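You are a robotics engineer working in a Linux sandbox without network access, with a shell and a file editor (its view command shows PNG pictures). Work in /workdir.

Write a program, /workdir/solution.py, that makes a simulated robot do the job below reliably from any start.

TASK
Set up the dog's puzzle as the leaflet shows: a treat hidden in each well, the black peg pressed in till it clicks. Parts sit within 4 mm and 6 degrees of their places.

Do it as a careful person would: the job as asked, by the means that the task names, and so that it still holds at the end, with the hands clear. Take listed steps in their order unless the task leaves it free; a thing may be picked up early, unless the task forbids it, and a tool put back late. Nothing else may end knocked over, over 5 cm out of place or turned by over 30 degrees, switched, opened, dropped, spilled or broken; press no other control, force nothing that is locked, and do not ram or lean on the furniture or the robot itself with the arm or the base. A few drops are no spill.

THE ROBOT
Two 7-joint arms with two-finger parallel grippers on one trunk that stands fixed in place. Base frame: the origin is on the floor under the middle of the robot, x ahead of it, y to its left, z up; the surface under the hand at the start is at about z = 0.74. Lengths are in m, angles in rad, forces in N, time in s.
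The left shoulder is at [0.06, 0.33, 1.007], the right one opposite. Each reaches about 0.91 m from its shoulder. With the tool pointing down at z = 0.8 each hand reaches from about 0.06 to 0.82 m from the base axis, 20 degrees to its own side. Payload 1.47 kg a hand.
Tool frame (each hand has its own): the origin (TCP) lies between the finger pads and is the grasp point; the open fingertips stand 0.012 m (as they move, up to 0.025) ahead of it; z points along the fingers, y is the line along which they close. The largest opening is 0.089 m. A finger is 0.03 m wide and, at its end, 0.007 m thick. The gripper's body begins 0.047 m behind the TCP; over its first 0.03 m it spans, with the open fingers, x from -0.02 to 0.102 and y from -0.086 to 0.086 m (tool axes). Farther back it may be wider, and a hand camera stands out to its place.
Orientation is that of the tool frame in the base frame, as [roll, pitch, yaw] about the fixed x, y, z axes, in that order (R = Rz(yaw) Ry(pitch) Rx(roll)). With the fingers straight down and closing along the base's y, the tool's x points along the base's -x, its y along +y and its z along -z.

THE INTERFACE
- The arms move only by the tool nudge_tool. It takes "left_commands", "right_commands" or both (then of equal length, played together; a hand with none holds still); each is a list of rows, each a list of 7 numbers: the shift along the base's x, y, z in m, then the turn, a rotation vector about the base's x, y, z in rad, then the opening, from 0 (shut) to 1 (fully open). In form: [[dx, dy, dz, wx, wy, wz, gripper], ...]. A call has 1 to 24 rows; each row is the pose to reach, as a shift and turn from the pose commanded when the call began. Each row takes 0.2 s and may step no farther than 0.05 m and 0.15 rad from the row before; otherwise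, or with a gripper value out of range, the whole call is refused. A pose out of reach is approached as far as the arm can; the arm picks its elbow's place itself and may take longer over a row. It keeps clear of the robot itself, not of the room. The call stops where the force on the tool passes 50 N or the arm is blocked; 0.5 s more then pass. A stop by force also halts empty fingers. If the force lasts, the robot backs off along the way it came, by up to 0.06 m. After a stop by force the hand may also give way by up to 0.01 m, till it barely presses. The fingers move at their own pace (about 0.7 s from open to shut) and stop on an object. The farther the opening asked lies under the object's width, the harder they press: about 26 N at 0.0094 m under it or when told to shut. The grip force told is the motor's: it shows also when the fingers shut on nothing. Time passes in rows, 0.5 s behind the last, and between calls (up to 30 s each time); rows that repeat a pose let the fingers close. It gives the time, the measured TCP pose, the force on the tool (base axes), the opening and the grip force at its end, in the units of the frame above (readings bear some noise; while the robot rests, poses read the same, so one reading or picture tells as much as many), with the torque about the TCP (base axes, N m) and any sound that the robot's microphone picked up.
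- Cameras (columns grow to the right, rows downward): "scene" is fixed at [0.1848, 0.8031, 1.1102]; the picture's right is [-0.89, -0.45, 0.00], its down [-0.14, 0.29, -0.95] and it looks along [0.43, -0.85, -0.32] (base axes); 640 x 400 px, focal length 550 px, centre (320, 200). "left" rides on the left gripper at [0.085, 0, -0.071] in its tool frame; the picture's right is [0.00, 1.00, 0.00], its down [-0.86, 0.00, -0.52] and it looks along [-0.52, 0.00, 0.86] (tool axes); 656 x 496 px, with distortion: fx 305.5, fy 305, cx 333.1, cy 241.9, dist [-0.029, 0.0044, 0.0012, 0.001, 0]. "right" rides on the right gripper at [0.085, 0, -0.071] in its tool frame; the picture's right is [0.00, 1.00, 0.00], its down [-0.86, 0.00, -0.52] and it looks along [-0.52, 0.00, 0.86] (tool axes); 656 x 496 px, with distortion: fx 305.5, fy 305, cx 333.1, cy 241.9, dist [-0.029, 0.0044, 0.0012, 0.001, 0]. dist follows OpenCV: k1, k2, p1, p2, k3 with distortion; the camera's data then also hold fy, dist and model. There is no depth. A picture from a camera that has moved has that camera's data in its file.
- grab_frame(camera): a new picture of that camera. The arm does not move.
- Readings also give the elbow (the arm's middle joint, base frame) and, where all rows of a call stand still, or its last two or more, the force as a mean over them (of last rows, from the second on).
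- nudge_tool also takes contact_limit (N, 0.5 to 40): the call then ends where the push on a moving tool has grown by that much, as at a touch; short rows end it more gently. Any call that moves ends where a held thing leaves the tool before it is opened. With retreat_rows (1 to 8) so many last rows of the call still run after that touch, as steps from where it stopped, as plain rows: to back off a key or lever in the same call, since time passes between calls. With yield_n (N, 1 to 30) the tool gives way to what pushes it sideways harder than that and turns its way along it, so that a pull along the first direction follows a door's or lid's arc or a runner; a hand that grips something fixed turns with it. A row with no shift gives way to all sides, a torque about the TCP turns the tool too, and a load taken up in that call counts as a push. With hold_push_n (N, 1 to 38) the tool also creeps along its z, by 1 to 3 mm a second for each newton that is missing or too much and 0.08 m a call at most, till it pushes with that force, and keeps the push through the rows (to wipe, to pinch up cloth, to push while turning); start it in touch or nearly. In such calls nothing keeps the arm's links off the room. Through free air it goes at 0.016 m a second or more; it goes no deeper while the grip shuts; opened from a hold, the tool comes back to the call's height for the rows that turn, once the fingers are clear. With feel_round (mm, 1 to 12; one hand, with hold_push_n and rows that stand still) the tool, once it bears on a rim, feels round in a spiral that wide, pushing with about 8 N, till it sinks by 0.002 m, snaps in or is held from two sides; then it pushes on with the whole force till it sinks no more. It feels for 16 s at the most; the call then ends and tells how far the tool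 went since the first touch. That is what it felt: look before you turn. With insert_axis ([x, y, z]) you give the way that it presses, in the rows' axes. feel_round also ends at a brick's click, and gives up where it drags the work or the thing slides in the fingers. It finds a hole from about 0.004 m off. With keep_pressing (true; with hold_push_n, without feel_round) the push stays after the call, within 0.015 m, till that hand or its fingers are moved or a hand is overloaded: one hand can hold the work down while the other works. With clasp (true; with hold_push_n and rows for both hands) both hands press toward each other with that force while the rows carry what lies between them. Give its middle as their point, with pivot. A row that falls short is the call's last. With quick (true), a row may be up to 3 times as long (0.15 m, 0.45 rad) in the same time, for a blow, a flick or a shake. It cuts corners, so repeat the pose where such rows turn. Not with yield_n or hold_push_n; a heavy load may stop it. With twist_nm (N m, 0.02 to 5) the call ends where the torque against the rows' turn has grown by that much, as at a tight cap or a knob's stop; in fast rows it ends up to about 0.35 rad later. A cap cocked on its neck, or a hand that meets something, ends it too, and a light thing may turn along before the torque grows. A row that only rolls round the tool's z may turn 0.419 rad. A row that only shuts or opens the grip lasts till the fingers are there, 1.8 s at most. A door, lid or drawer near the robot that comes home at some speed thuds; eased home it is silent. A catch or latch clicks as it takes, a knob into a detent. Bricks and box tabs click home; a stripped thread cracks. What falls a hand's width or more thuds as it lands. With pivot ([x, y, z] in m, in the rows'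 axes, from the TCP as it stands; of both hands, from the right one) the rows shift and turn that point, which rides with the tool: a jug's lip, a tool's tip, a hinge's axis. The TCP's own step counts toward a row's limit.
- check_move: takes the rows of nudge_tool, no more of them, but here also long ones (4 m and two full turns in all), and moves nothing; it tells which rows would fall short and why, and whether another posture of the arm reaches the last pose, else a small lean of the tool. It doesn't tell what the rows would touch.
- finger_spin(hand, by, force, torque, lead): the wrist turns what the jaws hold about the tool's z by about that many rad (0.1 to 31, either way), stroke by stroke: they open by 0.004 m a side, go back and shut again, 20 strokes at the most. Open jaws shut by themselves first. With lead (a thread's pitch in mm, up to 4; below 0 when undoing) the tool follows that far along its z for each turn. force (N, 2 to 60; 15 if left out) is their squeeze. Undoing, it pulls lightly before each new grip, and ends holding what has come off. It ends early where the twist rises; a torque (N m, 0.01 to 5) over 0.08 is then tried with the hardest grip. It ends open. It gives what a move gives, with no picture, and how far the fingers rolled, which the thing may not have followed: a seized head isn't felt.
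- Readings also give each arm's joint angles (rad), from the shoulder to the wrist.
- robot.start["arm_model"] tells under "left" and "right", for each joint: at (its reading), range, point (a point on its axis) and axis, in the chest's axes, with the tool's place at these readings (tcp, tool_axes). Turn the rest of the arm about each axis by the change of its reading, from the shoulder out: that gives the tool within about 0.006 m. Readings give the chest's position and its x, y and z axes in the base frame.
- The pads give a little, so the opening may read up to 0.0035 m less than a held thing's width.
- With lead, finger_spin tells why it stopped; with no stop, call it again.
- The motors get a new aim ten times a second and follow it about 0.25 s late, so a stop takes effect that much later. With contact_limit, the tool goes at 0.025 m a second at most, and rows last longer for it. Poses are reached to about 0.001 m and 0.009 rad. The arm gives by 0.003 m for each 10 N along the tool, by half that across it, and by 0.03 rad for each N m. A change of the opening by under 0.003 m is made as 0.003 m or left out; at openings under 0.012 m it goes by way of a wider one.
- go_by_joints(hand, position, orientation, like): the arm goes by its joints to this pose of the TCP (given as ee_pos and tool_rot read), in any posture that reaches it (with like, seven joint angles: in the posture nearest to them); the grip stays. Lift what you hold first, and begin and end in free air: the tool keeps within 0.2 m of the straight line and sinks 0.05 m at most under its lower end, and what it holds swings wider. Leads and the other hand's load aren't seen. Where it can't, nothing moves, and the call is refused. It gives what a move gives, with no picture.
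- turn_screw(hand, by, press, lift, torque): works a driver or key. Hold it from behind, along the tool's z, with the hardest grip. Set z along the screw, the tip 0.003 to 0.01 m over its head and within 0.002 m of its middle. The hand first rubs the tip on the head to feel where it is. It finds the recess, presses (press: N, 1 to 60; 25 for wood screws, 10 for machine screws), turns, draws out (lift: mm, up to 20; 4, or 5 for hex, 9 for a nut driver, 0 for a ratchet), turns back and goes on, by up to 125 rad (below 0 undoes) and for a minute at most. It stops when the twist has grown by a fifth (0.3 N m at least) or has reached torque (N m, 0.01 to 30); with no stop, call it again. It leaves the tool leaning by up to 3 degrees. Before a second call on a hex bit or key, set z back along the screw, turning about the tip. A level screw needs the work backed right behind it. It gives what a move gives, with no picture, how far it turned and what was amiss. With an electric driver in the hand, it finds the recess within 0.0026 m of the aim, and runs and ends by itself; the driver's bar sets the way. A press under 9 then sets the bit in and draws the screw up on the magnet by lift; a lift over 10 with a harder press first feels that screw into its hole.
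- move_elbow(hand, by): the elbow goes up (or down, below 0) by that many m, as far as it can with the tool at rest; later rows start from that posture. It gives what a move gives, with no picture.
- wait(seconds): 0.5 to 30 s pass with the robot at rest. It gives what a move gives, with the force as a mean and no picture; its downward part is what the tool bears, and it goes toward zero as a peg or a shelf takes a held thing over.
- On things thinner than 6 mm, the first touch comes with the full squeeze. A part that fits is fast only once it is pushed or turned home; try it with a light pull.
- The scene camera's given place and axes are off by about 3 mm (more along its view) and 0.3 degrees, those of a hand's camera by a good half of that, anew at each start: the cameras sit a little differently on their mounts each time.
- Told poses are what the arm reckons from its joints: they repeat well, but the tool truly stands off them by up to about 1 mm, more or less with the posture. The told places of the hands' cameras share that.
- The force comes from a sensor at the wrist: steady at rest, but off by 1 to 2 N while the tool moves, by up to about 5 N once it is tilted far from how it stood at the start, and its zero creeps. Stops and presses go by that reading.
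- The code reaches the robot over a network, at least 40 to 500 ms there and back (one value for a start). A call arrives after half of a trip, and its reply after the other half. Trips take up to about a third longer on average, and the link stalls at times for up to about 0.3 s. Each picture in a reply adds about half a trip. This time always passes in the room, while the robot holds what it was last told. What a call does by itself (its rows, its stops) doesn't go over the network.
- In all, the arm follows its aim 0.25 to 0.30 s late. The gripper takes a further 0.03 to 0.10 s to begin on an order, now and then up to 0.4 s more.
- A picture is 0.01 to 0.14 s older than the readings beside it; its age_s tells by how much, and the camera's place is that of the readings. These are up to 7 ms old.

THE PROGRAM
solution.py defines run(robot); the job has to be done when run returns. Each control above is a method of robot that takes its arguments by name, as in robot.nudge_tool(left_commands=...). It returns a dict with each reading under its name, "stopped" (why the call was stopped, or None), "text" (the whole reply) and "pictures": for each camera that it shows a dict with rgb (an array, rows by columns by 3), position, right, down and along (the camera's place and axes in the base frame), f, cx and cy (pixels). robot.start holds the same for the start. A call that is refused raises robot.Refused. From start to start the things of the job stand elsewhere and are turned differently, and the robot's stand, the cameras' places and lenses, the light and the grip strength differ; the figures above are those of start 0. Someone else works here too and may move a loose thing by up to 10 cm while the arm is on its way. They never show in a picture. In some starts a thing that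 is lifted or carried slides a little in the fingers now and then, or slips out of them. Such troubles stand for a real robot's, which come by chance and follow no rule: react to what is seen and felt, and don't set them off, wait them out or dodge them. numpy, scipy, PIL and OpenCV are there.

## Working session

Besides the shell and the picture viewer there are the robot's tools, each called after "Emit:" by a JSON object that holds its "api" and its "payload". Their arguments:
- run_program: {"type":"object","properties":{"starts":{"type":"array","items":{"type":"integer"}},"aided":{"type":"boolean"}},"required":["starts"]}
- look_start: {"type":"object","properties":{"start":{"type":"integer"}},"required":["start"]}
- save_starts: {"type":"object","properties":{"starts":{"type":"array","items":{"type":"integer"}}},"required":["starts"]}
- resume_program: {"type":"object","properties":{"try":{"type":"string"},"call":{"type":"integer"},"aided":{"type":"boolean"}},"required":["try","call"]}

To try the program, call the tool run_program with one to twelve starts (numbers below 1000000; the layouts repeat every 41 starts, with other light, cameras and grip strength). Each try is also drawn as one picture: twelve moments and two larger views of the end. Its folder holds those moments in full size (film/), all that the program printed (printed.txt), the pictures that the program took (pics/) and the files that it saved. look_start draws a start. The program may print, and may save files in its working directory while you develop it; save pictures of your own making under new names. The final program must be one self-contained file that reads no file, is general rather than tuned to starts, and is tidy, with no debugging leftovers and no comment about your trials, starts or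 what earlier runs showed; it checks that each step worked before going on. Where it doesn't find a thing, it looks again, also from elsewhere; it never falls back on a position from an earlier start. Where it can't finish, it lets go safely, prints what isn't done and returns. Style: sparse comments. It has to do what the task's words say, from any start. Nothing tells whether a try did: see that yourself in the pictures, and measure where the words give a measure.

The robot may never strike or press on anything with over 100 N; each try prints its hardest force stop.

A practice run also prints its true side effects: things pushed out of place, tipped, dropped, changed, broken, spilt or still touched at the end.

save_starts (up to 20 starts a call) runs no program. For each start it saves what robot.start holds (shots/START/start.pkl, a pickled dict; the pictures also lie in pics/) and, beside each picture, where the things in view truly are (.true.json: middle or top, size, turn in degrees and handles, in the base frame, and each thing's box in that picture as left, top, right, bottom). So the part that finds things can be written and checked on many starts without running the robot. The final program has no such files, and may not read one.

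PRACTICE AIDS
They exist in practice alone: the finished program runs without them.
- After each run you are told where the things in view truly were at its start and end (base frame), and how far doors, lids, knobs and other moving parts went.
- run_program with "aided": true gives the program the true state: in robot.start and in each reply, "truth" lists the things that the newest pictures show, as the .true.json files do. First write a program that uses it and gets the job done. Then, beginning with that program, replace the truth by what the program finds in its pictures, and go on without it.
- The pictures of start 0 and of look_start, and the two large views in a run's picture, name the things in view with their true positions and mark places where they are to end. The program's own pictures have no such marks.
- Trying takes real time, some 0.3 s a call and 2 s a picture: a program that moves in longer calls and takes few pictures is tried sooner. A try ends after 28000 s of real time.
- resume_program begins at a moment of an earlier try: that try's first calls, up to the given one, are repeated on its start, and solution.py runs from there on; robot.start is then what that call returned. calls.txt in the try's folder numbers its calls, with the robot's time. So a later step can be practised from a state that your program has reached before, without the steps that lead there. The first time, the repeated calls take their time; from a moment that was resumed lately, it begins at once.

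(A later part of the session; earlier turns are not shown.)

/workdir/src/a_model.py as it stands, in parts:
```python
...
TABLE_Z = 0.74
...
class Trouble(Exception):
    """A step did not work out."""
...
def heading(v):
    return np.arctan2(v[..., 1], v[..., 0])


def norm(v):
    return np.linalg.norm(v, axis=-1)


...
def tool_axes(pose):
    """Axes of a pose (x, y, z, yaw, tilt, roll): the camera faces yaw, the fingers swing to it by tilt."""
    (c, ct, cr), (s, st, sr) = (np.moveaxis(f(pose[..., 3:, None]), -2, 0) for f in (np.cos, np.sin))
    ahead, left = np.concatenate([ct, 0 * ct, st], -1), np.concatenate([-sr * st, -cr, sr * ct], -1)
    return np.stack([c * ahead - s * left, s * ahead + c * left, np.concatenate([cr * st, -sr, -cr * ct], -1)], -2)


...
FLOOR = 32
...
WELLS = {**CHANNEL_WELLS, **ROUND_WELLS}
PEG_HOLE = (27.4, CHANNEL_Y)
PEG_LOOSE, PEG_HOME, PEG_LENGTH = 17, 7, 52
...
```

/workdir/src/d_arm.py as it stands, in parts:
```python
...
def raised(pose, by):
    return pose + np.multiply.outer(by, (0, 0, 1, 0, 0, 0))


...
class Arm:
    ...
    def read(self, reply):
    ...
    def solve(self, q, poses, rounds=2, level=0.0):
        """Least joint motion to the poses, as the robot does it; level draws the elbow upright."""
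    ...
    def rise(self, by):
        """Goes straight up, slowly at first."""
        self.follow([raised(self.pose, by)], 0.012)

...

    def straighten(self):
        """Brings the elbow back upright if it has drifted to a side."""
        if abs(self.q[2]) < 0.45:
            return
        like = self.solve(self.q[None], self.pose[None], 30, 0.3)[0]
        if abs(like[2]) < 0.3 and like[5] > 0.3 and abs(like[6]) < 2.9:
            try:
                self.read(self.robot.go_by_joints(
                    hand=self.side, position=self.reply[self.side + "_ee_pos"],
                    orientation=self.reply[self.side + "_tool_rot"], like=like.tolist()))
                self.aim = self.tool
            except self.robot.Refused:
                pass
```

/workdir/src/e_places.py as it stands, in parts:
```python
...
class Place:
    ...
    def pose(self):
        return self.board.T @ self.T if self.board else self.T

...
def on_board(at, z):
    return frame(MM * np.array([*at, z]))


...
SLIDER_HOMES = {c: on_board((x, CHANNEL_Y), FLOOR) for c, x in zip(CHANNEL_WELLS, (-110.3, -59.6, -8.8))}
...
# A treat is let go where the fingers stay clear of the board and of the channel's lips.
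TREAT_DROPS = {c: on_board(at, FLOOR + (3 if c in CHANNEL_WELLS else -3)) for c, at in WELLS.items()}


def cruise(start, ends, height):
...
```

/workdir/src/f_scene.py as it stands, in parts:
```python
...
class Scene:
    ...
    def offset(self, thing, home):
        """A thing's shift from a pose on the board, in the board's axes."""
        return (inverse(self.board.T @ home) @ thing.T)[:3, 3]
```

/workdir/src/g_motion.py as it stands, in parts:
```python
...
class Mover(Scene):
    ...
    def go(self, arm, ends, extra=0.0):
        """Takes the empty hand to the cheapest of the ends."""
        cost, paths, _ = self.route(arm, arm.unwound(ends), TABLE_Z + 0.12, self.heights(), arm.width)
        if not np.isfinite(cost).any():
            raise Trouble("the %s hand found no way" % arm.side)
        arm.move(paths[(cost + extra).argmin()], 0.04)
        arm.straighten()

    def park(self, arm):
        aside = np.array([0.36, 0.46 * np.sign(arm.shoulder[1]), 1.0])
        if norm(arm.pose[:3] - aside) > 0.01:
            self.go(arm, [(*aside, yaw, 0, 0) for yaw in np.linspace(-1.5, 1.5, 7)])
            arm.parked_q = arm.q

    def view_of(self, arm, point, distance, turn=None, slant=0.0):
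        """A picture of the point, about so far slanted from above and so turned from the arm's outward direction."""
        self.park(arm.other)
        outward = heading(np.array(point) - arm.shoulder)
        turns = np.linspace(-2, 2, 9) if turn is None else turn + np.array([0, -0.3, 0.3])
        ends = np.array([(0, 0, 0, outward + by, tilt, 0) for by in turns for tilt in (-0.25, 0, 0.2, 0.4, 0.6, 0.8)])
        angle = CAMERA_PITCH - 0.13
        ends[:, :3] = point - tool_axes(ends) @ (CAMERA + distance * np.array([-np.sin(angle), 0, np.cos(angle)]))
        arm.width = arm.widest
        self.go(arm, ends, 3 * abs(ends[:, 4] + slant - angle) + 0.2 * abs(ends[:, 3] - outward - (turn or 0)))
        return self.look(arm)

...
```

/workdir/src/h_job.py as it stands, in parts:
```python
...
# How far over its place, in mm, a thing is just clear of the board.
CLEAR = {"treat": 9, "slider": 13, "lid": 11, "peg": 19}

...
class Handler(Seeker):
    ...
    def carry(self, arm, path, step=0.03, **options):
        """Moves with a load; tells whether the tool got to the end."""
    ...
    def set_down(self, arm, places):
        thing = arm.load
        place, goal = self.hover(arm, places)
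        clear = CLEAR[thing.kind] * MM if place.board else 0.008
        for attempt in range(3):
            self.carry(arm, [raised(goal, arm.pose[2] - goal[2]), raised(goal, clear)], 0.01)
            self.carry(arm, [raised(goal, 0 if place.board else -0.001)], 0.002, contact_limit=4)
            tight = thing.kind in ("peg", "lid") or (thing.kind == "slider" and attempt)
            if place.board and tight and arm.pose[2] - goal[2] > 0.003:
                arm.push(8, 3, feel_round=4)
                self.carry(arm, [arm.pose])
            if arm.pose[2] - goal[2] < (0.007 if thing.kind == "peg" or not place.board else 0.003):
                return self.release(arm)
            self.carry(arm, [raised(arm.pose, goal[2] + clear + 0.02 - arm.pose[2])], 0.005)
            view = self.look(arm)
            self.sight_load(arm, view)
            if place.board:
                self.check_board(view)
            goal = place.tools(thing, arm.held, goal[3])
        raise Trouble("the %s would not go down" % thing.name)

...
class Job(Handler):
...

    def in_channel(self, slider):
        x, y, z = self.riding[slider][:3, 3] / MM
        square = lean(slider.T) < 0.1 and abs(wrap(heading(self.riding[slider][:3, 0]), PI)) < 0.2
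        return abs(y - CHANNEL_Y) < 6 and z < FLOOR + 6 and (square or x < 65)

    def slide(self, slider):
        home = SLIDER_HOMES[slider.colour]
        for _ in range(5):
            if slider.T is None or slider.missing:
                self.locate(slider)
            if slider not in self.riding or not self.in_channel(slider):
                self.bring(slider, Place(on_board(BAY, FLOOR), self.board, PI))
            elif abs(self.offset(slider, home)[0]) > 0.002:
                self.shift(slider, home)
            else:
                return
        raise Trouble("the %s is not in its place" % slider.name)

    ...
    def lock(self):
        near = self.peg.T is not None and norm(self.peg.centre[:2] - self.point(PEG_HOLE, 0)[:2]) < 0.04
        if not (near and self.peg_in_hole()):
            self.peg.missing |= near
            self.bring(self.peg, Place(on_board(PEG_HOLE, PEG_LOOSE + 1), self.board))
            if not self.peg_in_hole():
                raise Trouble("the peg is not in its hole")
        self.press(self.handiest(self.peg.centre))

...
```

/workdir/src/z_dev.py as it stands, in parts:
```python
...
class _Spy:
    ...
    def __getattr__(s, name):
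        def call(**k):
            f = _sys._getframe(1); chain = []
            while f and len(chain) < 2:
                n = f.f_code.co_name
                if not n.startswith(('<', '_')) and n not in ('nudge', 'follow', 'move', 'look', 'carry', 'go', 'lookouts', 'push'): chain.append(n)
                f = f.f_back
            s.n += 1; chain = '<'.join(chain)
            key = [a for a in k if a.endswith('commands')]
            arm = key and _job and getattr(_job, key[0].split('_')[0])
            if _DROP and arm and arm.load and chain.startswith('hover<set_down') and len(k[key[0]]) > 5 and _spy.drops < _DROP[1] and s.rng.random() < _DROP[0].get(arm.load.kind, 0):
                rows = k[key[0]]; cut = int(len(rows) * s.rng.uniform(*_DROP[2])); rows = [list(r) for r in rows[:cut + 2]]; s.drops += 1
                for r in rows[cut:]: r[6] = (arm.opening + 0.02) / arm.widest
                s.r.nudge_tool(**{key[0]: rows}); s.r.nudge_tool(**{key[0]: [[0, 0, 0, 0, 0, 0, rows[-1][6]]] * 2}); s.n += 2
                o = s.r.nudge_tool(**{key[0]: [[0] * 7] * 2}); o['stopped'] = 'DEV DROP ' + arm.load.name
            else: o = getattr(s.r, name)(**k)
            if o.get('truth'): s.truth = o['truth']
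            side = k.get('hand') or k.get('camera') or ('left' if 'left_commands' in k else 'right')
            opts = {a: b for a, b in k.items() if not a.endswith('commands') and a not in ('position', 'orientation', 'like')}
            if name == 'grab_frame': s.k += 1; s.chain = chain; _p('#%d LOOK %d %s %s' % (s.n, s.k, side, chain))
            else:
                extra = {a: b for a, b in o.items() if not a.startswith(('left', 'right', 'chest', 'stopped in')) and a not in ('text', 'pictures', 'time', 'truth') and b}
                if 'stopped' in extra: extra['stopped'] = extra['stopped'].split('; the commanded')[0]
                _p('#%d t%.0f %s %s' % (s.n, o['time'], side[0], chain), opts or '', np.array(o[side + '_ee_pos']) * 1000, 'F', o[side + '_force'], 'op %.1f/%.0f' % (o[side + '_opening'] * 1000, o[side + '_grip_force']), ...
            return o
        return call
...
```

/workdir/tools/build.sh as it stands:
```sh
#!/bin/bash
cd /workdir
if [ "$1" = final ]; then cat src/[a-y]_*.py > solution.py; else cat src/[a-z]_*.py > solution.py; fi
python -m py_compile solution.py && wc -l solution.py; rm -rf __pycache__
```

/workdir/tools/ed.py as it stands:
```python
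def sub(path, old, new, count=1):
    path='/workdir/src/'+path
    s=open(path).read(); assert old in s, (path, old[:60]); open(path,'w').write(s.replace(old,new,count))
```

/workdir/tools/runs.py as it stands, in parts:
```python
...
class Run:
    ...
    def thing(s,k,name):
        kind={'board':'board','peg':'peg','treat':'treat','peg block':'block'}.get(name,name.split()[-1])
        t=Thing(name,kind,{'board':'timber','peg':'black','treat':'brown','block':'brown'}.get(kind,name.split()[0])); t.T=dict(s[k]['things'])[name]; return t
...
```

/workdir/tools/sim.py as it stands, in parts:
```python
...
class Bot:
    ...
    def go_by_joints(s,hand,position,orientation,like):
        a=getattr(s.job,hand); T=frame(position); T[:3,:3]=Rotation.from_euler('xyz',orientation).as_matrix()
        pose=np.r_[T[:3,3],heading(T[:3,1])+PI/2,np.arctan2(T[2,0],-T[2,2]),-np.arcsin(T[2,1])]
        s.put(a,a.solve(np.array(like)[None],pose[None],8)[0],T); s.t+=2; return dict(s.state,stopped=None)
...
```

```bash
cd /workdir; grep -v "^    " runs/013_start5/log.txt | head -30 | cut -c1-170; python - <<'E'
import sys; sys.path.insert(0,'tools')
from ed import sub
s=open('src/d_arm.py').read()
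i=s.index('    def straighten(self):')
s=s[:i]+'''    def swing_to(self, pose):
        """Goes by the joints to the pose, with the elbow upright; a wide swing is made only well above the table."""
        outward, sense = heading(pose[:3] - self.shoulder), np.sign(self.axes[0, 2])
        seed = np.array([[sense * outward, 0.2, 0, 1.8, 0, 1.14, sense * (outward - pose[3])]])
        like = self.solve(seed, pose[None], 30, 0.3)[0]
        sound = (abs(like) < (2, 1.9, 0.3, 3, 2, 3, 2.9)).all() and like[5] > 0.3
        if sound and (min(pose[2], self.pose[2]) > TABLE_Z + 0.22 or abs(like - self.q).max() < 1.0):
            angles = Rotation.from_matrix(tool_axes(pose)).as_euler("xyz")
            try:
                self.read(self.robot.go_by_joints(hand=self.side, position=pose[:3].tolist(),
                                                  orientation=angles.tolist(), like=like.tolist()))
                self.aim = self.tool
            except self.robot.Refused:
                pass
'''
open('src/d_arm.py','w').write(s)
sub('g_motion.py','''        arm.straighten()
''','''        if abs(arm.q[2]) > 0.45:
            arm.swing_to(arm.pose)
''')
sub('g_motion.py','''        if norm(arm.pose[:3] - aside) > 0.01:
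            self.go(arm, [(*aside, yaw, 0, 0) for yaw in np.linspace(-1.5, 1.5, 7)])
            arm.parked_q = arm.q
''','''        if norm(arm.pose[:3] - aside) > 0.01:
            try:
                self.go(arm, [(*aside, yaw, 0, 0) for yaw in np.linspace(-1.5, 1.5, 7)])
            except Trouble:
                arm.rise(max(aside[2] - arm.pose[2], 0))
                arm.swing_to(np.r_[aside, 0, 0, 0])
            arm.parked_q = arm.q
        if norm(arm.pose[:3] - aside) > 0.01:
            raise Trouble("the %s hand could not get out of the way" % arm.side)
''')
sub('g_motion.py','''        turns = np.linspace(-2, 2, 9) if turn is None else turn + np.array([0, -0.3, 0.3])
''','''        turns, insistence = np.r_[np.linspace(-2, 2, 9), turn or 0], 0.2 if turn is None else 3
''')
sub('g_motion.py','''0.2 * abs(ends[:, 3] - outward - (turn or 0)))''','''insistence * abs(ends[:, 3] - outward - turns[-1]))''')
# slider: along the channel only
sub('h_job.py','''            home = SLIDER_HOMES[slider.colour]
            if slider.missing or slider not in self.riding or norm(self.offset(slider, home)[:2]) > 0.003:
''','''            if not self.in_channel(slider) or abs(self.offset(slider, SLIDER_HOMES[slider.colour])[0]) > 0.003:
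''')
sub('h_job.py','''    def in_channel(self, slider):
        x, y, z''','''    def in_channel(self, slider):
        if slider.missing or slider not in self.riding:
            return False
        x, y, z''')
sub('h_job.py','''            if slider not in self.riding or not self.in_channel(slider):''','''            if not self.in_channel(slider):''')
# peg
sub('h_job.py','''on_board(PEG_HOLE, PEG_LOOSE + 1), self.board))''','''PEG_DROP, self.board))''')
sub('e_places.py','''for c, at in WELLS.items()}
''','''for c, at in WELLS.items()}
PEG_DROP = on_board(PEG_HOLE, FLOOR - 8)
''')
sub('h_job.py','"peg": 19}','"peg": 13}')
sub('h_job.py','''                self.carry(arm, [arm.pose])
            if arm.pose[2] - goal[2] < (0.007 if thing.kind == "peg" or not place.board else 0.003):''','''                self.carry(arm, [raised(arm.pose, max(goal[2] - arm.pose[2], 0))], 0.003)
            if arm.pose[2] - goal[2] < (0.003 if place.board else 0.007):''')
E
cd tools; time python sim.py "range(0,12)"
```

```text
#1 t5 l park<survey  [360.2 460.6 999.7] F [0.3, -0.2, 0.3] op 88.8/0 
#2 t9 r park<survey  [ 360.  -460.2  999.7] F [-0.1, 0.2, 0.0] op 88.8/0 
#3 t11 r straighten<park {'hand': 'right'} [ 359.7 -460.3  999.7] F [0.0, -0.1, 0.3] op 88.8/0 
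#4 t14 r view_of<find_board  [ 419.6 -181.   994.9] F [0.0, -0.2, 0.1] op 88.8/0 
#5 LOOK 1 right view_of<find_board
#6 t18 r view_of<calibrate  [ 415.3 -112.2  907.6] F [0.1, -0.1, -0.1] op 88.8/0 
#7 LOOK 2 right view_of<calibrate
#8 t22 r view_of<calibrate  [ 493.  -124.1  907.9] F [-0.4, -0.1, -0.1] op 88.8/0 
#9 t24 r straighten<view_of {'hand': 'right'} [ 493.  -123.3  907.9] F [-0.2, -0.1, 0.1] op 88.8/0 
#10 LOOK 3 right view_of<calibrate
#11 t26 r view_of<calibrate  [ 493.  -124.9  907.4] F [-0.3, -0.1, -0.5] op 88.8/0 
#12 t26 r straighten<view_of {'hand': 'right'} [ 493.  -124.5  907.5] F [0.0, 0.1, 0.4] op 88.8/0 
#13 LOOK 4 right view_of<calibrate
#14 t31 r view_of<calibrate  [ 466.2 -189.   907.4] F [0.3, 0.4, 0.0] op 88.8/0 
#15 LOOK 5 right view_of<calibrate
#16 t34 r park<view_of  [ 360.2 -460.7 1000.3] F [-0.1, 0.3, -0.1] op 88.8/0 
#17 t38 l view_of<calibrate  [ 484.  -113.   904.2] F [0.7, 0.2, 0.0] op 88.8/0 
#18 LOOK 6 left view_of<calibrate
Trying again: the left hand found no way
#19 t43 l park<survey  [ 359.4  460.1 1000.2] F [0.3, 0.0, -0.1] op 88.8/0 
#20 t46 r view_of<find_board  [ 443.8 -190.2  994.6] F [-0.1, 0.0, 0.0] op 88.8/0 
#21 LOOK 7 right view_of<find_board
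#22 t51 r view_of<calibrate  [ 458.5 -153.5  911. ] F [0.1, 0.2, 0.0] op 88.8/0 
#23 t52 r straighten<view_of {'hand': 'right'} [ 458.8 -153.9  911.7] F [-0.5, 0.5, 0.1] op 88.8/0 
#24 LOOK 8 right view_of<calibrate
#25 t55 r view_of<calibrate  [ 493.1 -125.2  903.6] F [0.0, 0.1, 0.1] op 88.8/0 
#26 t56 r straighten<view_of {'hand': 'right'} [ 492.8 -125.7  903.9] F [0.0, 0.0, 0.2] op 88.8/0 
#27 LOOK 9 right view_of<calibrate
#28 t58 r view_of<calibrate  [ 493.6 -124.7  904.1] F [0.1, 0.0, 0.1] op 88.8/0 
#29 t59 r straighten<view_of {'hand': 'right'} [ 494. -125.  904.] F [-0.2, 0.0, 0.1] op 88.8/0 
0 tL1.9 tL1.3 tL0.8 tL1.6 tL1.3 sR0.8 sR0.9 sR0.6 sR1.3 pR6.3 pR4.8 pR3.9 tL1.5 tL0.8 tL0.6 lL0.8 lL0.3 lL1.0 lL3.2 lR0.3 n220 cpu22  
1 tL1.9 tL1.5 tL1.8 tL1.4 sR0.7 sR0.7 sR2.3 pR5.2 tL1.0 tL1.2 tL0.7 tL0.4 lL0.9 lL0.9 lL1.5 n194 cpu18  
2 tL1.7 tL1.2 tL1.5 tL1.2 tL1.7 sR0.9 sR0.6 sR2.1 sR0.9 pR3.9 pR4.0 tL1.1 tL0.4 tL0.9 tL0.4 tL0.9 lL0.6 lL0.8 lR0.3 lL0.7 n214 cpu19  
3 tL1.9 tL1.3 tL1.0 tL0.8 tL1.4 sR0.5 sR1.3 sR2.0 sR0.7 pXX pR6.2 pR5.0 pR3.8 tL0.9 tL0.9 tL0.3 tL0.8 lL0.6 lL1.8 lL0.8 n218 cpu20  
4 tL1.9 tL1.3 tL1.4 sR1.0 sR0.6 sR1.3 sR0.8 pXX pR5.9 pR3.9 pR4.0 tL1.3 tL0.7 tL0.6 lL1.3 lL0.9 lL6.5 lL7.1 lL0.8 n220 cpu24  
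5 tL1.8 tL1.2 tL1.6 sR3.2 sR3.2 sR0.9 sR1.2 sR0.9 pR11.3 pR8.1 pR4.9 pR6.9 pR5.0 pR3.4 tL1.1 tL0.5 tL1.0 tL0.9 lL1.0 lR0.3 lL0.8 lL0.5 n237 cpu24  
6 tL2.5 tL1.5 tL1.7 sR0.7 sR0.6 sR0.6 pXX pR7.4 pR5.1 tL2.9 tL1.2 tL0.9 tL0.5 tL0.3 lL0.5 lL1.7 lR0.1 lL2.5 n213 cpu19  
7 tL1.9 tL1.0 tL1.4 sR0.7 sR0.9 sR1.3 sR0.6 pXX pR5.6 pXX pR5.1 pR4.4 tL0.9 tL0.9 tL0.9 lL0.7 lL0.7 lR0.2 lL2.8 lL0.3 n222 cpu23  
8 tL2.0 tL1.2 tL1.6 sR1.0 sR0.8 sR0.7 pXX pL6.2 pR4.0 tL1.3 tL0.9 tL0.8 tL0.7 tL0.3 lL0.5 lL0.2 lL0.6 lR0.2 lL1.4 lR0.3 n223 cpu20  
9 tL1.7 tL1.3 tL1.1 tL1.4 sR0.6 sR1.2 sR1.1 pXX pR5.5 pR4.6 tL1.1 tL0.6 tL0.9 tL0.9 lL0.8 lR0.2 lL0.7 lR0.2 lL1.5 n219 cpu20  
10 tL2.5 tL1.1 tL0.8 tL1.6 sR0.6 sR0.5 sR2.2 sR1.0 sR0.5 pR4.6 tL1.9 tL0.6 tL0.7 lL0.8 lL1.7 lL2.1 n204 cpu16  
11 tL1.8 tL1.4 tL1.7 tL1.3 sR2.3 sR2.0 sR0.7 sR0.5 sR0.6 pL5.4 pL5.3 tL0.8 tL0.5 tL1.0 tL0.8 lL1.0 lL1.3 lL1.3 n210 cpu15  
real	2m6.033s
user	3m59.724s
sys	0m1.444s
```

```bash
cd /workdir; python - <<'E'
import sys; sys.path.insert(0,'tools')
from ed import sub
sub('z_dev.py',"extra or '')\n","extra or '', np.array(o[side + '_joint angles']) if name != 'nudge_tool' or extra or abs(o[side + '_joint angles'][2]) > .45 else '')\n")
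E
tools/build.sh; cd tools; (python sim.py "range(12,60)" > /tmp/sim1.txt 2>&1 &)
```

```text
1759 solution.py
```

Emit:
{"api": "run_program", "payload": {"starts": [1,4,5,6,8,9,10,11], "aided": true}}

```text
start 1: the program ran to its end; ended at 601 s after 268 calls; force stops 0; side effects: none; picture: runs/014_start1/film.png
truly, at the start (base frame, m): puzzle board middle [0.462, -0.026, 0.763], turned -14.0 degrees; dog treat middle [0.639, 0.329, 0.752], turned -121.0 degrees; dog treat middle [0.627, 0.286, 0.752], turned -114.0 degrees; dog treat middle [0.615, 0.243, 0.752], turned -107.0 degrees; dog treat middle [0.683, 0.317, 0.752], turned -100.0 degrees; dog treat middle [0.671, 0.274, 0.752], turned -93.0 degrees; dog treat middle [0.659, 0.23, 0.752], turned -86.0 degrees; blue lid middle [0.73, 0.489, 0.759], turned -78.0 degrees; red lid middle [0.746, 0.073, 0.759], turned -103.0 degrees; yellow lid middle [0.473, 0.407, 0.759], turned -117.0 degrees; orange slider middle [0.452, -0.227, 0.757], turned -164.0 degrees; purple slider middle [0.839, -0.399, 0.757], turned -138.0 degrees; green slider middle [0.549, -0.463, 0.757], turned -74.0 degrees; locking peg middle [0.554, -0.395, 0.75], turned -121.0 degrees
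truly, at the end (base frame, m): puzzle board middle [0.462, -0.025, 0.763], turned -14.0 degrees; blue lid middle [0.542, -0.098, 0.784], turned -139.0 degrees; red lid middle [0.357, -0.051, 0.784], turned 162.0 degrees; yellow lid middle [0.45, -0.073, 0.784], turned -168.0 degrees; orange slider middle [0.415, 0.033, 0.789], turned 166.0 degrees; purple slider middle [0.465, 0.021, 0.789], turned -14.0 degrees; green slider middle [0.366, 0.045, 0.789], turned -14.0 degrees; locking peg middle [0.5, 0.012, 0.773], turned 1.0 degrees; treat dish middle [0.644, 0.28, 0.746], turned -107.0 degrees
#268 The puzzle is set up.
#268 real 1098 cpu 31

start 4: the program ran to its end; ended at 515 s after 286 calls; force stops 0; side effects: none; picture: runs/014_start4/film.png
truly, at the start (base frame, m): puzzle board middle [0.583, -0.105, 0.763], turned -89.0 degrees; dog treat middle [0.647, 0.22, 0.752], turned -95.0 degrees; dog treat middle [0.655, 0.175, 0.752], turned -88.0 degrees; dog treat middle [0.663, 0.131, 0.752], turned -81.0 degrees; dog treat middle [0.692, 0.228, 0.752], turned -74.0 degrees; dog treat middle [0.7, 0.183, 0.752], turned -67.0 degrees; dog treat middle [0.708, 0.139, 0.752], turned -60.0 degrees; blue lid middle [0.56, 0.251, 0.759], turned 41.0 degrees; red lid middle [0.929, 0.255, 0.759], turned -136.0 degrees; yellow lid middle [0.591, 0.398, 0.759], turned 174.0 degrees; orange slider middle [0.756, -0.18, 0.757], turned 1.0 degrees; purple slider middle [0.438, -0.356, 0.757], turned 113.0 degrees; green slider middle [0.433, -0.241, 0.757], turned 16.0 degrees; locking peg middle [0.761, -0.095, 0.75], turned -111.0 degrees; treat dish middle [0.677, 0.179, 0.746], turned -80.0 degrees
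truly, at the end (base frame, m): puzzle board middle [0.583, -0.105, 0.763], turned -89.0 degrees; blue lid middle [0.535, -0.201, 0.784], turned -28.0 degrees; red lid middle [0.532, -0.01, 0.784], turned -67.0 degrees; yellow lid middle [0.533, -0.105, 0.784], turned 124.0 degrees; orange slider middle [0.627, -0.046, 0.789], turned -89.0 degrees; purple slider middle [0.628, -0.096, 0.789], turned 91.0 degrees; green slider middle [0.627, 0.006, 0.789], turned -89.0 degrees; locking peg middle [0.628, -0.132, 0.773], turned -145.0 degrees; peg block middle [0.707, -0.323, 0.749], turned -90.0 degrees
#286 The puzzle is set up.
#286 real 1060 cpu 39

start 5: the program ran to its end; ended at 554 s after 275 calls; force stops 0; side effects: none; picture: runs/014_start5/film.png
truly, at the start (base frame, m): puzzle board middle [0.45, -0.145, 0.763], turned -84.0 degrees; dog treat middle [0.67, 0.256, 0.752], turned -100.0 degrees; dog treat middle [0.674, 0.211, 0.752], turned -93.0 degrees; dog treat middle [0.678, 0.167, 0.752], turned -86.0 degrees; dog treat middle [0.716, 0.26, 0.752], turned -79.0 degrees; dog treat middle [0.72, 0.216, 0.752], turned -72.0 degrees; dog treat middle [0.724, 0.171, 0.752], turned -65.0 degrees; blue lid middle [0.701, 0.381, 0.759], turned -40.0 degrees; red lid middle [0.589, 0.185, 0.759], turned 34.0 degrees; yellow lid middle [0.476, 0.262, 0.759], turned 104.0 degrees; orange slider middle [0.436, -0.397, 0.757], turned -132.0 degrees; purple slider middle [0.603, -0.427, 0.757], turned 96.0 degrees; green slider middle [0.862, -0.321, 0.757], turned -112.0 degrees; locking peg middle [0.782, -0.342, 0.75], turned -15.0 degrees; treat dish middle [0.697, 0.213, 0.746], turned -85.0 degrees; peg block middle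 [0.707, -0.323, 0.749], turned -90.0 degrees
truly, at the end (base frame, m): puzzle board middle [0.45, -0.145, 0.763], turned -84.0 degrees; blue lid middle [0.409, -0.245, 0.784], turned -106.0 degrees; red lid middle [0.39, -0.056, 0.784], turned -6.0 degrees; yellow lid middle [0.399, -0.149, 0.784], turned 75.0 degrees; orange slider middle [0.488, -0.08, 0.789], turned -84.0 degrees; purple slider middle [0.494, -0.13, 0.789], turned 96.0 degrees; green slider middle [0.483, -0.03, 0.789], turned -84.0 degrees; locking peg middle [0.497, -0.168, 0.773], turned -106.0 degrees; peg block middle [0.707, -0.323, 0.749], turned -90.0 degrees
#275 The puzzle is set up.
#275 real 1158 cpu 29

start 6: the program ran to its end; ended at 578 s after 299 calls; force stops 0; side effects: none; picture: runs/014_start6/film.png
truly, at the start (base frame, m): puzzle board middle [0.622, -0.052, 0.763], turned 106.0 degrees; dog treat middle [0.686, 0.298, 0.752], turned -122.0 degrees; dog treat middle [0.673, 0.254, 0.752], turned -115.0 degrees; dog treat middle [0.66, 0.211, 0.752], turned -108.0 degrees; dog treat middle [0.73, 0.284, 0.752], turned -101.0 degrees; dog treat middle [0.717, 0.241, 0.752], turned -94.0 degrees; dog treat middle [0.704, 0.198, 0.752], turned -87.0 degrees; blue lid middle [0.541, 0.21, 0.759], turned -56.0 degrees; red lid middle [0.503, 0.375, 0.759], turned -171.0 degrees; yellow lid middle [0.824, 0.36, 0.759], turned -173.0 degrees; orange slider middle [0.574, -0.442, 0.757], turned -133.0 degrees; purple slider middle [0.712, -0.43, 0.757], turned 72.0 degrees; green slider middle [0.606, -0.315, 0.757], turned -120.0 degrees; locking peg middle [0.803, -0.276, 0.75], turned -35.0 degrees; peg block middle [0.707, -0.323,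 0.749], turned -90.0 degrees; cup lid middle [0.597, 0.807, 0.747], turned -90.0 degrees
truly, at the end (base frame, m): puzzle board middle [0.621, -0.052, 0.763], turned 106.0 degrees; blue lid middle [0.643, 0.053, 0.784], turned -68.0 degrees; red lid middle [0.695, -0.129, 0.784], turned -106.0 degrees; yellow lid middle [0.669, -0.038, 0.784], turned 161.0 degrees; orange slider middle [0.594, -0.121, 0.789], turned -74.0 degrees; purple slider middle [0.58, -0.072, 0.789], turned 106.0 degrees; green slider middle [0.608, -0.171, 0.789], turned -74.0 degrees; locking peg middle [0.57, -0.038, 0.773], turned 172.0 degrees
#227 Trying again: the fingers did not close on the treat
#299 The puzzle is set up.
#299 real 1209 cpu 36

start 8: the program ran to its end; ended at 511 s after 269 calls; force stops 0; side effects: none; picture: runs/014_start8/film.png
truly, at the start (base frame, m): puzzle board middle [0.583, -0.029, 0.763], turned 90.0 degrees; dog treat middle [0.686, 0.343, 0.752], turned -91.0 degrees; dog treat middle [0.697, 0.299, 0.752], turned -84.0 degrees; dog treat middle [0.708, 0.256, 0.752], turned -77.0 degrees; dog treat middle [0.73, 0.354, 0.752], turned -70.0 degrees; dog treat middle [0.741, 0.31, 0.752], turned -63.0 degrees; dog treat middle [0.752, 0.267, 0.752], turned -56.0 degrees; blue lid middle [0.563, 0.233, 0.759], turned -31.0 degrees; red lid middle [0.783, 0.163, 0.759], turned -34.0 degrees; yellow lid middle [0.676, 0.462, 0.759], turned -50.0 degrees; orange slider middle [0.703, -0.488, 0.757], turned 84.0 degrees; purple slider middle [0.606, -0.395, 0.757], turned 2.0 degrees; green slider middle [0.418, -0.274, 0.757], turned -143.0 degrees; locking peg middle [0.763, -0.006, 0.75], turned 97.0 degrees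; peg block middle [0.707, -0.273, 0.749], turned -90.0 degrees
truly, at the end (base frame, m): puzzle board middle [0.583, -0.029, 0.763], turned 90.0 degrees; blue lid middle [0.634, 0.067, 0.784], turned -41.0 degrees; red lid middle [0.633, -0.124, 0.784], turned -60.0 degrees; yellow lid middle [0.633, -0.028, 0.784], turned -90.0 degrees; orange slider middle [0.537, -0.088, 0.789], turned 90.0 degrees; purple slider middle [0.538, -0.038, 0.789], turned 90.0 degrees; green slider middle [0.537, -0.138, 0.789], turned -90.0 degrees; locking peg middle [0.538, -0.001, 0.773], turned 128.0 degrees
#269 The puzzle is set up.
#269 real 1027 cpu 29

start 9: the program ran to its end; ended at 643 s after 341 calls; force stops 0; side effects: none; picture: runs/014_start9/film.png
truly, at the start (base frame, m): puzzle board middle [0.554, -0.05, 0.763], turned -100.0 degrees; dog treat middle [0.711, 0.278, 0.752], turned -109.0 degrees; dog treat middle [0.708, 0.233, 0.752], turned -102.0 degrees; dog treat middle [0.705, 0.188, 0.752], turned -95.0 degrees; dog treat middle [0.757, 0.275, 0.752], turned -88.0 degrees; dog treat middle [0.754, 0.23, 0.752], turned -81.0 degrees; dog treat middle [0.751, 0.185, 0.752], turned -74.0 degrees; blue lid middle [0.623, 0.34, 0.759], turned -164.0 degrees; red lid middle [0.747, 0.096, 0.759], turned -133.0 degrees; yellow lid middle [0.5, 0.225, 0.759], turned -147.0 degrees; orange slider middle [0.406, -0.354, 0.757], turned -24.0 degrees; purple slider middle [0.747, -0.149, 0.757], turned 68.0 degrees; green slider middle [0.588, -0.44, 0.757], turned 120.0 degrees; locking peg middle [0.761, -0.397, 0.75], turned -74.0 degrees; cup lid middle [0.597, 0.807, 0.747], turned -90.0 degrees; grounds cup middle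 [0.587, 0.907, 0.774], turned -90.0 degrees
truly, at the end (base frame, m): puzzle board middle [0.554, -0.05, 0.763], turned -100.0 degrees; blue lid middle [0.488, -0.134, 0.784], turned 153.0 degrees; red lid middle [0.522, 0.053, 0.784], turned -149.0 degrees; yellow lid middle [0.505, -0.041, 0.784], turned -166.0 degrees; orange slider middle [0.608, 0.001, 0.789], turned 80.0 degrees; purple slider middle [0.599, -0.05, 0.789], turned 81.0 degrees; green slider middle [0.617, 0.052, 0.789], turned 80.0 degrees; locking peg middle [0.593, -0.085, 0.773], turned -34.0 degrees
#103 Trying again: the green slider is not where it was
#250 Trying again: the blue lid is not where it was
#317 Trying again: there is no way to bring the purple slider
#341 The puzzle is set up.
#341 real 1275 cpu 49

start 10: the program ran to its end; ended at 573 s after 280 calls; force stops 0; side effects: none; picture: runs/014_start10/film.png
truly, at the start (base frame, m): puzzle board middle [0.529, -0.14, 0.763], turned 97.0 degrees; dog treat middle [0.674, 0.206, 0.752], turned -112.0 degrees; dog treat middle [0.669, 0.161, 0.752], turned -105.0 degrees; dog treat middle [0.663, 0.116, 0.752], turned -98.0 degrees; dog treat middle [0.719, 0.2, 0.752], turned -91.0 degrees; dog treat middle [0.714, 0.156, 0.752], turned -84.0 degrees; dog treat middle [0.709, 0.111, 0.752], turned -77.0 degrees; blue lid middle [0.426, 0.15, 0.759], turned 44.0 degrees; red lid middle [0.621, 0.455, 0.759], turned 174.0 degrees; yellow lid middle [0.818, 0.258, 0.759], turned -22.0 degrees; orange slider middle [0.809, -0.407, 0.757], turned 132.0 degrees; purple slider middle [0.711, -0.122, 0.757], turned 33.0 degrees; green slider middle [0.637, -0.408, 0.757], turned 55.0 degrees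; locking peg middle [0.741, -0.442, 0.75], turned -6.0 degrees; peg block middle [0.707, -0.323, 0.749], turned -90.0 degrees; cup lid middle [0.597, 0.807, 0.747], turned -90.0 degrees
truly, at the end (base frame, m): puzzle board middle [0.529, -0.14, 0.763], turned 97.0 degrees; blue lid middle [0.566, -0.04, 0.784], turned 43.0 degrees; red lid middle [0.591, -0.227, 0.784], turned 160.0 degrees; yellow lid middle [0.578, -0.133, 0.784], turned -52.0 degrees; orange slider middle [0.492, -0.204, 0.789], turned -83.0 degrees; purple slider middle [0.486, -0.153, 0.789], turned 98.0 degrees; green slider middle [0.499, -0.254, 0.789], turned 97.0 degrees; locking peg middle [0.48, -0.118, 0.773], turned 128.0 degrees; peg block middle [0.707, -0.323, 0.749], turned -90.0 degrees
#98 Trying again: the orange slider is not where it was
#280 The puzzle is set up.
#280 real 1175 cpu 30

start 11: the program ran to its end; ended at 489 s after 279 calls; force stops 0; side effects: none; picture: runs/014_start11/film.png
truly, at the start (base frame, m): puzzle board middle [0.496, -0.056, 0.763], turned -135.0 degrees; dog treat middle [0.547, 0.275, 0.752], turned -73.0 degrees; dog treat middle [0.57, 0.236, 0.752], turned -66.0 degrees; dog treat middle [0.594, 0.198, 0.752], turned -59.0 degrees; dog treat middle [0.586, 0.299, 0.752], turned -52.0 degrees; dog treat middle [0.609, 0.261, 0.752], turned -45.0 degrees; dog treat middle [0.633, 0.222, 0.752], turned -38.0 degrees; blue lid middle [0.752, 0.254, 0.759], turned -105.0 degrees; red lid middle [0.775, 0.381, 0.759], turned 78.0 degrees; yellow lid middle [0.746, 0.099, 0.759], turned 3.0 degrees; orange slider middle [0.53, -0.492, 0.757], turned -25.0 degrees; purple slider middle [0.455, -0.331,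 0.757], turned -156.0 degrees; green slider middle [0.831, -0.346, 0.757], turned 112.0 degrees; locking peg middle [0.728, -0.128, 0.75], turned 24.0 degrees; treat dish middle [0.59, 0.249, 0.746], turned -58.0 degrees; peg block middle [0.707, -0.323, 0.749], turned -90.0 degrees
truly, at the end (base frame, m): puzzle board middle [0.496, -0.056, 0.763], turned -135.0 degrees; blue lid middle [0.394, -0.087, 0.784], turned -160.0 degrees; red lid middle [0.53, 0.046, 0.784], turned 32.0 degrees; yellow lid middle [0.462, -0.02, 0.784], turned -12.0 degrees; orange slider middle [0.571, -0.045, 0.789], turned 45.0 degrees; purple slider middle [0.534, -0.082, 0.789], turned -135.0 degrees; green slider middle [0.607, -0.01, 0.789], turned -135.0 degrees; locking peg middle [0.508, -0.107, 0.773], turned -97.0 degrees; treat dish middle [0.59, 0.249, 0.746], turned -58.0 degrees; peg block middle [0.707, -0.323, 0.749], turned -90.0 degrees
#279 The puzzle is set up.
#279 real 954 cpu 32
```

```bash
cd /workdir; n=$(grep -n "no way to bring the purple" runs/014_start9/log.txt | head -1 | cut -d: -f1); sed -n "$((n-22)),\$p" runs/014_start9/log.txt | cut -c1-210; echo; n=$(grep -n "did not close" runs/014_start6/log.txt | head -1 | cut -d: -f1); sed -n "$((n-12)),$((n+22))p" runs/014_start6/log.txt | cut -c1-210; cat /tmp/sim1.txt | grep -v "cpu[0-9]*  $"
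```

```text
    track_board (0.93 913) {0.96} board [553.24 -49.42 763.13] yaw -100.1 lean 0.0 | err [-0.76  0.58  0.13] yaw -100.0 tilt 0
    sight True [0.95] green slider [617.05  51.6  789.53] yaw 79.6 lean 0.0 | err [ 0.05 -0.4   0.53] yaw 80.0 tilt 0
    sight True [0.99] orange slider [608.23   1.77 789.41] yaw 79.6 lean 0.3 | err [ 0.23 -0.23  0.41] yaw 80.0 tilt 0
    lid_shows True red lid [520.71  52.88 784.66] yaw -100.1 lean 0.0 | err [-1.29 -0.12  0.66] yaw -149.0 tilt 0
#306 t586 l view_of<inspect  [ 494.2 -106.8  873.2] F [0.2, 0.4, 0.0] op 88.7/0  
#307 LOOK 72 left view_of<inspect
    track_board (0.93 913) {0.95} board [553.65 -49.21 763.3 ] yaw -100.1 lean 0.0 | err [-0.35  0.79  0.3 ] yaw -100.0 tilt 0
    sight True [0.80] purple slider [593.19 -46.28 790.43] yaw 79.4 lean 0.2 | err [-5.81  1.72  1.43] yaw 80.0 tilt 0
    lid_shows True blue lid [ 487.7  -133.93  784.77] yaw -100.1 lean 0.0 | err [-0.3   0.07  0.77] yaw 153.0 tilt 0
    lid_shows True yellow lid [504.43 -40.41 784.8 ] yaw -100.1 lean 0.0 | err [-0.57  0.59  0.8 ] yaw -166.0 tilt 0
    plan right purple slider cost 0.63 [ 0.59 -0.05  0.83 -0.26  0.    0.  ]
#308 t591 l park<take  [ 359.4  460.3 1000.1] F [0.7, 0.4, 0.5] op 88.7/0  
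#309 t595 r take<bring  [592.8 -46.  874.6] F [-0.3, 0.1, 0.6] op 41.7/0  
#310 LOOK 73 right take<bring
    sight True [0.97] purple slider [592.94 -46.65 790.48] yaw 79.7 lean 0.2 | err [-6.06  1.35  1.48] yaw 80.0 tilt 0
#311 t596 r take<bring  [592.9 -46.2 847.8] F [-0.2, 0.1, 0.7] op 41.7/0  
#312 t598 r take<bring {'contact_limit': 4} [592.9 -47.5 825.3] F [-0.3, 0.2, 0.6] op 41.7/0  
#313 t600 r grip<take  [592.9 -47.4 825.7] F [-0.5, -0.1, 1.0] op 19.2/27  
#314 t601 r bring<slide {'contact_limit': 8} [592.6 -47.7 826.8] F [0.0, 0.5, 0.0] op 19.2/28 {'stopped': 'stopped in row 2 (right hand): the force on the tool changed by as much as was asked'} [ 0.41  0.59  0.
#315 t602 r grip<bring  [593.3 -47.2 826.8] F [-0.2, 0.2, 0.3] op 19.2/28  
#316 t603 r grip<release  [593.3 -47.2 826.8] F [-0.2, 0.2, 0.4] op 26.0/0  
#317 t605 r rise<release  [593.5 -47.3 887.2] F [-0.2, 0.2, 0.3] op 26.0/0  
Trying again: there is no way to bring the purple slider
#318 t607 r view_of<locate  [546.2 -46.5 901.3] F [0.0, 0.1, 0.5] op 88.7/0  
#319 LOOK 74 right view_of<locate
#320 t611 r view_of<examine  [611.5 -64.  873.1] F [-0.4, 0.0, 0.5] op 88.7/0  
#321 LOOK 75 right view_of<examine
#322 t616 r view_of<examine  [590.4 -24.4 872.9] F [-0.1, 0.2, 0.3] op 88.7/0  
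#323 LOOK 76 right view_of<examine
    examine True [0.97] purple slider [599.63 -46.2  791.58] yaw 81.3 lean 0.0 | err [-0.37  2.8   2.58] yaw 80.0 tilt 0
#324 t620 r take<shift  [600.1 -46.7 865.5] F [-0.2, 0.0, 0.4] op 42.3/0  
#325 LOOK 77 right take<shift
    sight True [0.99] purple slider [599.66 -46.62 791.57] yaw 80.6 lean 0.0 | err [-0.34  2.38  2.57] yaw 80.0 tilt 0
#326 t622 r take<shift  [599.6 -46.7 837.2] F [-0.1, -0.2, 0.4] op 42.3/0  
#327 t624 r take<shift {'contact_limit': 4} [599.7 -46.4 815.4] F [0.0, 0.1, 0.6] op 42.3/0  
#328 t625 r grip<take  [599.8 -46.4 815.7] F [0.1, -0.3, 0.8] op 20.4/28  
#329 t626 r shift<slide {'contact_limit': 6} [599.8 -46.4 815.7] F [0.0, -0.2, 0.7] op 20.4/28  
#330 t627 r shift<slide {'contact_limit': 6} [599.3 -48.  815.8] F [-0.2, 0.0, 0.4] op 20.4/28  
#331 t628 r shift<slide {'contact_limit': 6} [599.3 -48.  815.8] F [-0.3, -0.2, 0.5] op 20.4/28  
#332 t630 r grip<release  [599.3 -47.9 816.7] F [-0.4, -0.1, 0.3] op 27.2/0  
#333 t632 r rise<release  [599.2 -48.3 876.8] F [-0.1, 0.2, 0.4] op 27.2/0  
#334 t634 r view_of<shift  [595.4 -96.7 853.3] F [-0.3, 0.0, 0.3] op 88.7/0  [-0.24  0.49  0.61  1.92  0.15  0.66 -1.3 ]
#335 t635 r swing_to<view_of {'hand': 'right'} [595.9 -96.8 853.3] F [-0.4, 0.0, 0.6] op 88.7/0  [ 0.29  0.42  0.02  1.89  0.54  0.74 -1.55]
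#336 LOOK 78 right view_of<shift
    track_board (0.86 654) {0.92} board [553.4  -49.54 763.11] yaw -99.9 lean 0.0 | err [-0.6   0.46  0.11] yaw -100.0 tilt 0
    sight True [0.84] purple slider [598.78 -50.32 791.04] yaw 80.5 lean 0.0 | err [-0.22 -0.32  2.04] yaw 81.0 tilt 0
#337 t637 r view_of<inspect  [566.8 -28.  873.7] F [-0.2, -0.2, 0.1] op 88.7/0  
#338 LOOK 79 right view_of<inspect
    track_board (0.93 803) {0.97} board [553.86 -50.05 763.47] yaw -100.0 lean 0.0 | err [-0.14 -0.05  0.47] yaw -100.0 tilt 0
    sight True [0.96] green slider [617.46  51.02 789.83] yaw 79.8 lean 0.0 | err [ 0.46 -0.98  0.83] yaw 80.0 tilt 0
    sight True [0.99] orange slider [608.28   1.39 789.98] yaw 79.9 lean 0.3 | err [0.28 0.39 0.98] yaw 80.0 tilt 0
    lid_shows True red lid [521.14  52.19 784.96] yaw -100.0 lean 0.0 | err [-0.86 -0.81  0.96] yaw -149.0 tilt 0
#339 t639 r view_of<inspect  [ 533.4 -166.9  874. ] F [-0.5, 0.2, 0.3] op 88.7/0  
#340 LOOK 80 right view_of<inspect
    track_board (0.92 630) {0.92} board [553.57 -49.4  763.25] yaw -99.9 lean 0.0 | err [-0.43  0.6   0.25] yaw -100.0 tilt 0
    sight True [0.82] purple slider [598.89 -50.59 791.1 ] yaw 80.7 lean 0.0 | err [-0.11 -0.59  2.1 ] yaw 81.0 tilt 0
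    lid_shows True blue lid [ 487.93 -134.36  784.73] yaw -99.9 lean 0.0 | err [-0.07 -0.36  0.73] yaw 153.0 tilt 0
    lid_shows True yellow lid [504.31 -40.78 784.74] yaw -99.9 lean 0.0 | err [-0.69  0.22  0.74] yaw -166.0 tilt 0
#341 t642 r park<run  [ 359.7 -460.2 1000.2] F [0.3, 0.2, 0.4] op 88.7/0  
The puzzle is set up.
real 1275 cpu 49

#221 t432 l view_of<check_well  [644.7   3.5 843.7] F [-0.5, 0.2, 0.1] op 88.8/0  
#222 LOOK 46 left view_of<check_well
    track_board (0.90 669) {0.93} board [621.08 -52.13 763.26] yaw 106.0 lean 0.0 | err [-0.92 -0.13  0.26] yaw 106.0 tilt 0
    holds_treat True yellow <1.65>
    count_treats ['green', 'orange', 'purple', 'red', 'yellow'] 1
    plan left treat cost 0.51 [ 0.69  0.3   0.78 -0.55  0.    0.  ]
#223 t435 l take<bring  [685.5 297.1 826.1] F [-0.3, 0.3, 0.0] op 29.6/0  
#224 LOOK 47 left take<bring
    sight True [0.83] treat [685.59 297.45 751.28] yaw -31.9 lean 0.0 | err [-0.41 -0.55 -0.72] yaw -122.0 tilt 0
#225 t437 l take<bring  [686.1 296.9 798. ] F [0.0, 0.3, 0.5] op 29.6/0  
#226 t439 l take<bring {'contact_limit': 4} [685.7 297.5 776.1] F [-0.3, 0.2, 0.4] op 29.6/0  
#227 t440 l grip<take  [685.6 297.5 776.1] F [-0.4, 0.2, 0.1] op 12.8/0  
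Trying again: the fingers did not close on the treat
#228 t443 l rise<back_off  [684.9 297.4 860. ] F [-0.1, 0.4, 0.2] op 12.8/0  
#229 t445 l view_of<count_treats  [645.  322.5 911.4] F [-0.4, 0.6, 0.4] op 88.8/0  
#230 LOOK 48 left view_of<count_treats
    count_treats ['green', 'orange', 'purple', 'red', 'yellow'] 1
    plan left treat cost 0.56 [ 0.71  0.24  0.78 -0.51  0.    0.  ]
#231 t447 l take<bring  [712.  242.1 826.5] F [0.0, 0.4, 0.5] op 29.6/0  
#232 LOOK 49 left take<bring
    sight True [0.83] treat [711.54 241.65 751.38] yaw 62.7 lean 0.0 | err [-0.46 -0.35 -0.62] yaw -118.0 tilt 0
#233 t449 l take<bring  [711.6 241.9 797.8] F [-0.1, 0.2, 0.1] op 29.6/0  
#234 t451 l take<bring {'contact_limit': 4} [711.7 242.3 775.8] F [-0.5, 0.3, 0.3] op 29.6/0  
#235 t452 l grip<take  [711.7 242.2 776. ] F [-0.3, 0.5, 0.3] op 16.0/13  
#236 t455 l bring<fill {'contact_limit': 8} [711.7 241.3 806.4] F [0.1, 0.4, 0.0] op 16.0/12  
#237 t458 l hover<set_down  [642.6  53.5 832.5] F [-0.1, 0.0, 0.3] op 16.0/13  
#238 LOOK 50 left hover<set_down
    sight_load (1.00 116) grip [ 0.21  0.   19.95] axis [-0. -0. -1.] treat [642.64  53.29 808.05] yaw 16.1 lean 0.1 | err [-0.36  0.29  1.05] yaw -164.0 tilt 0
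    track_board (0.82 420) {0.84} board [621.09 -52.7  762.75] yaw 106.0 lean 0.0 | err [-0.91 -0.7  -0.25] yaw 106.0 tilt 0
#239 t460 l set_down<bring  [643.4  52.5 810. ] F [-0.1, 0.3, 0.2] op 16.0/13  
#240 t462 l set_down<bring {'contact_limit': 4} [642.9  52.6 801.5] F [-0.1, 0.4, 0.3] op 16.0/12  
#241 t463 l grip<release  [643.2  52.6 801.8] F [0.0, 0.1, 0.3] op 23.2/0  
#242 t465 l rise<release  [643.2  52.7 861.8] F [-0.1, 0.2, 0.2] op 23.2/0  
#243 t467 l view_of<check_well  [636.8  99.9 843.6] F [-0.3, -0.3, 0.0] op 88.8/0  
#244 LOOK 51 left view_of<check_well
18 tL2.0 tL1.5 tL1.7 tL1.3 sR1.4 sR1.4 sR2.1 sR1.2 pXX pR5.3 pR4.7 tL1.0 tL1.1 tL0.3 tL1.1 lL1.3 lL0.6 lXX lXX lR0.3 n212 cpu23  ['Trying again: there is no way to bring the red lid']
19 tL1.8 tL1.7 tL1.4 tL0.9 sR1.5 sR1.6 sR1.5 sR1.5 pR5.2 tL1.0 tL1.5 tL0.6 lL1.2 lXX lXX lR0.3 lL0.6 n203 cpu20  ['Trying again: there is no way to bring the yellow lid']
25 tL1.9 tL1.2 tL1.8 tL1.4 sR1.1 sR0.9 sR0.8 pR5.0 pR4.2 tL1.1 tL0.6 tL1.1 tL0.6 tL0.8 lL1.0 lR0.3 lL0.8 lL1.2 lR0.3 n214 cpu19 [(6, 'right', array([-1.37,  0.34,  1.72,  2.37, -0.44,  0.78,  0.34]))] 
53 tL1.8 tL1.8 tL1.4 tL1.5 sR1.1 sR1.1 sR0.7 sR0.6 pXX pXX pXX pXX pXX pXX pXX pXX pXX pXX pXX pXX pXX pXX pXX pXX n136 cpu33  ['Trying again: there is no way to bring the peg', 'Trying again: there is no way to bring the peg', 'Trying again: there is no way to bring the peg', 'Not done: peg, treats in the ringed wells, blue lid, yellow lid, red lid']
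55 tL1.7 tL0.9 tL1.4 sR0.6 sR1.1 sR0.6 sR1.0 sR0.4 pR4.2 tL0.9 tL0.3 tL0.8 tL0.3 tL0.7 lL1.0 lXX lXX lL0.3 lL0.5 lL0.3 n212 cpu26  ['Trying again: there is no way to bring the yellow lid']
```

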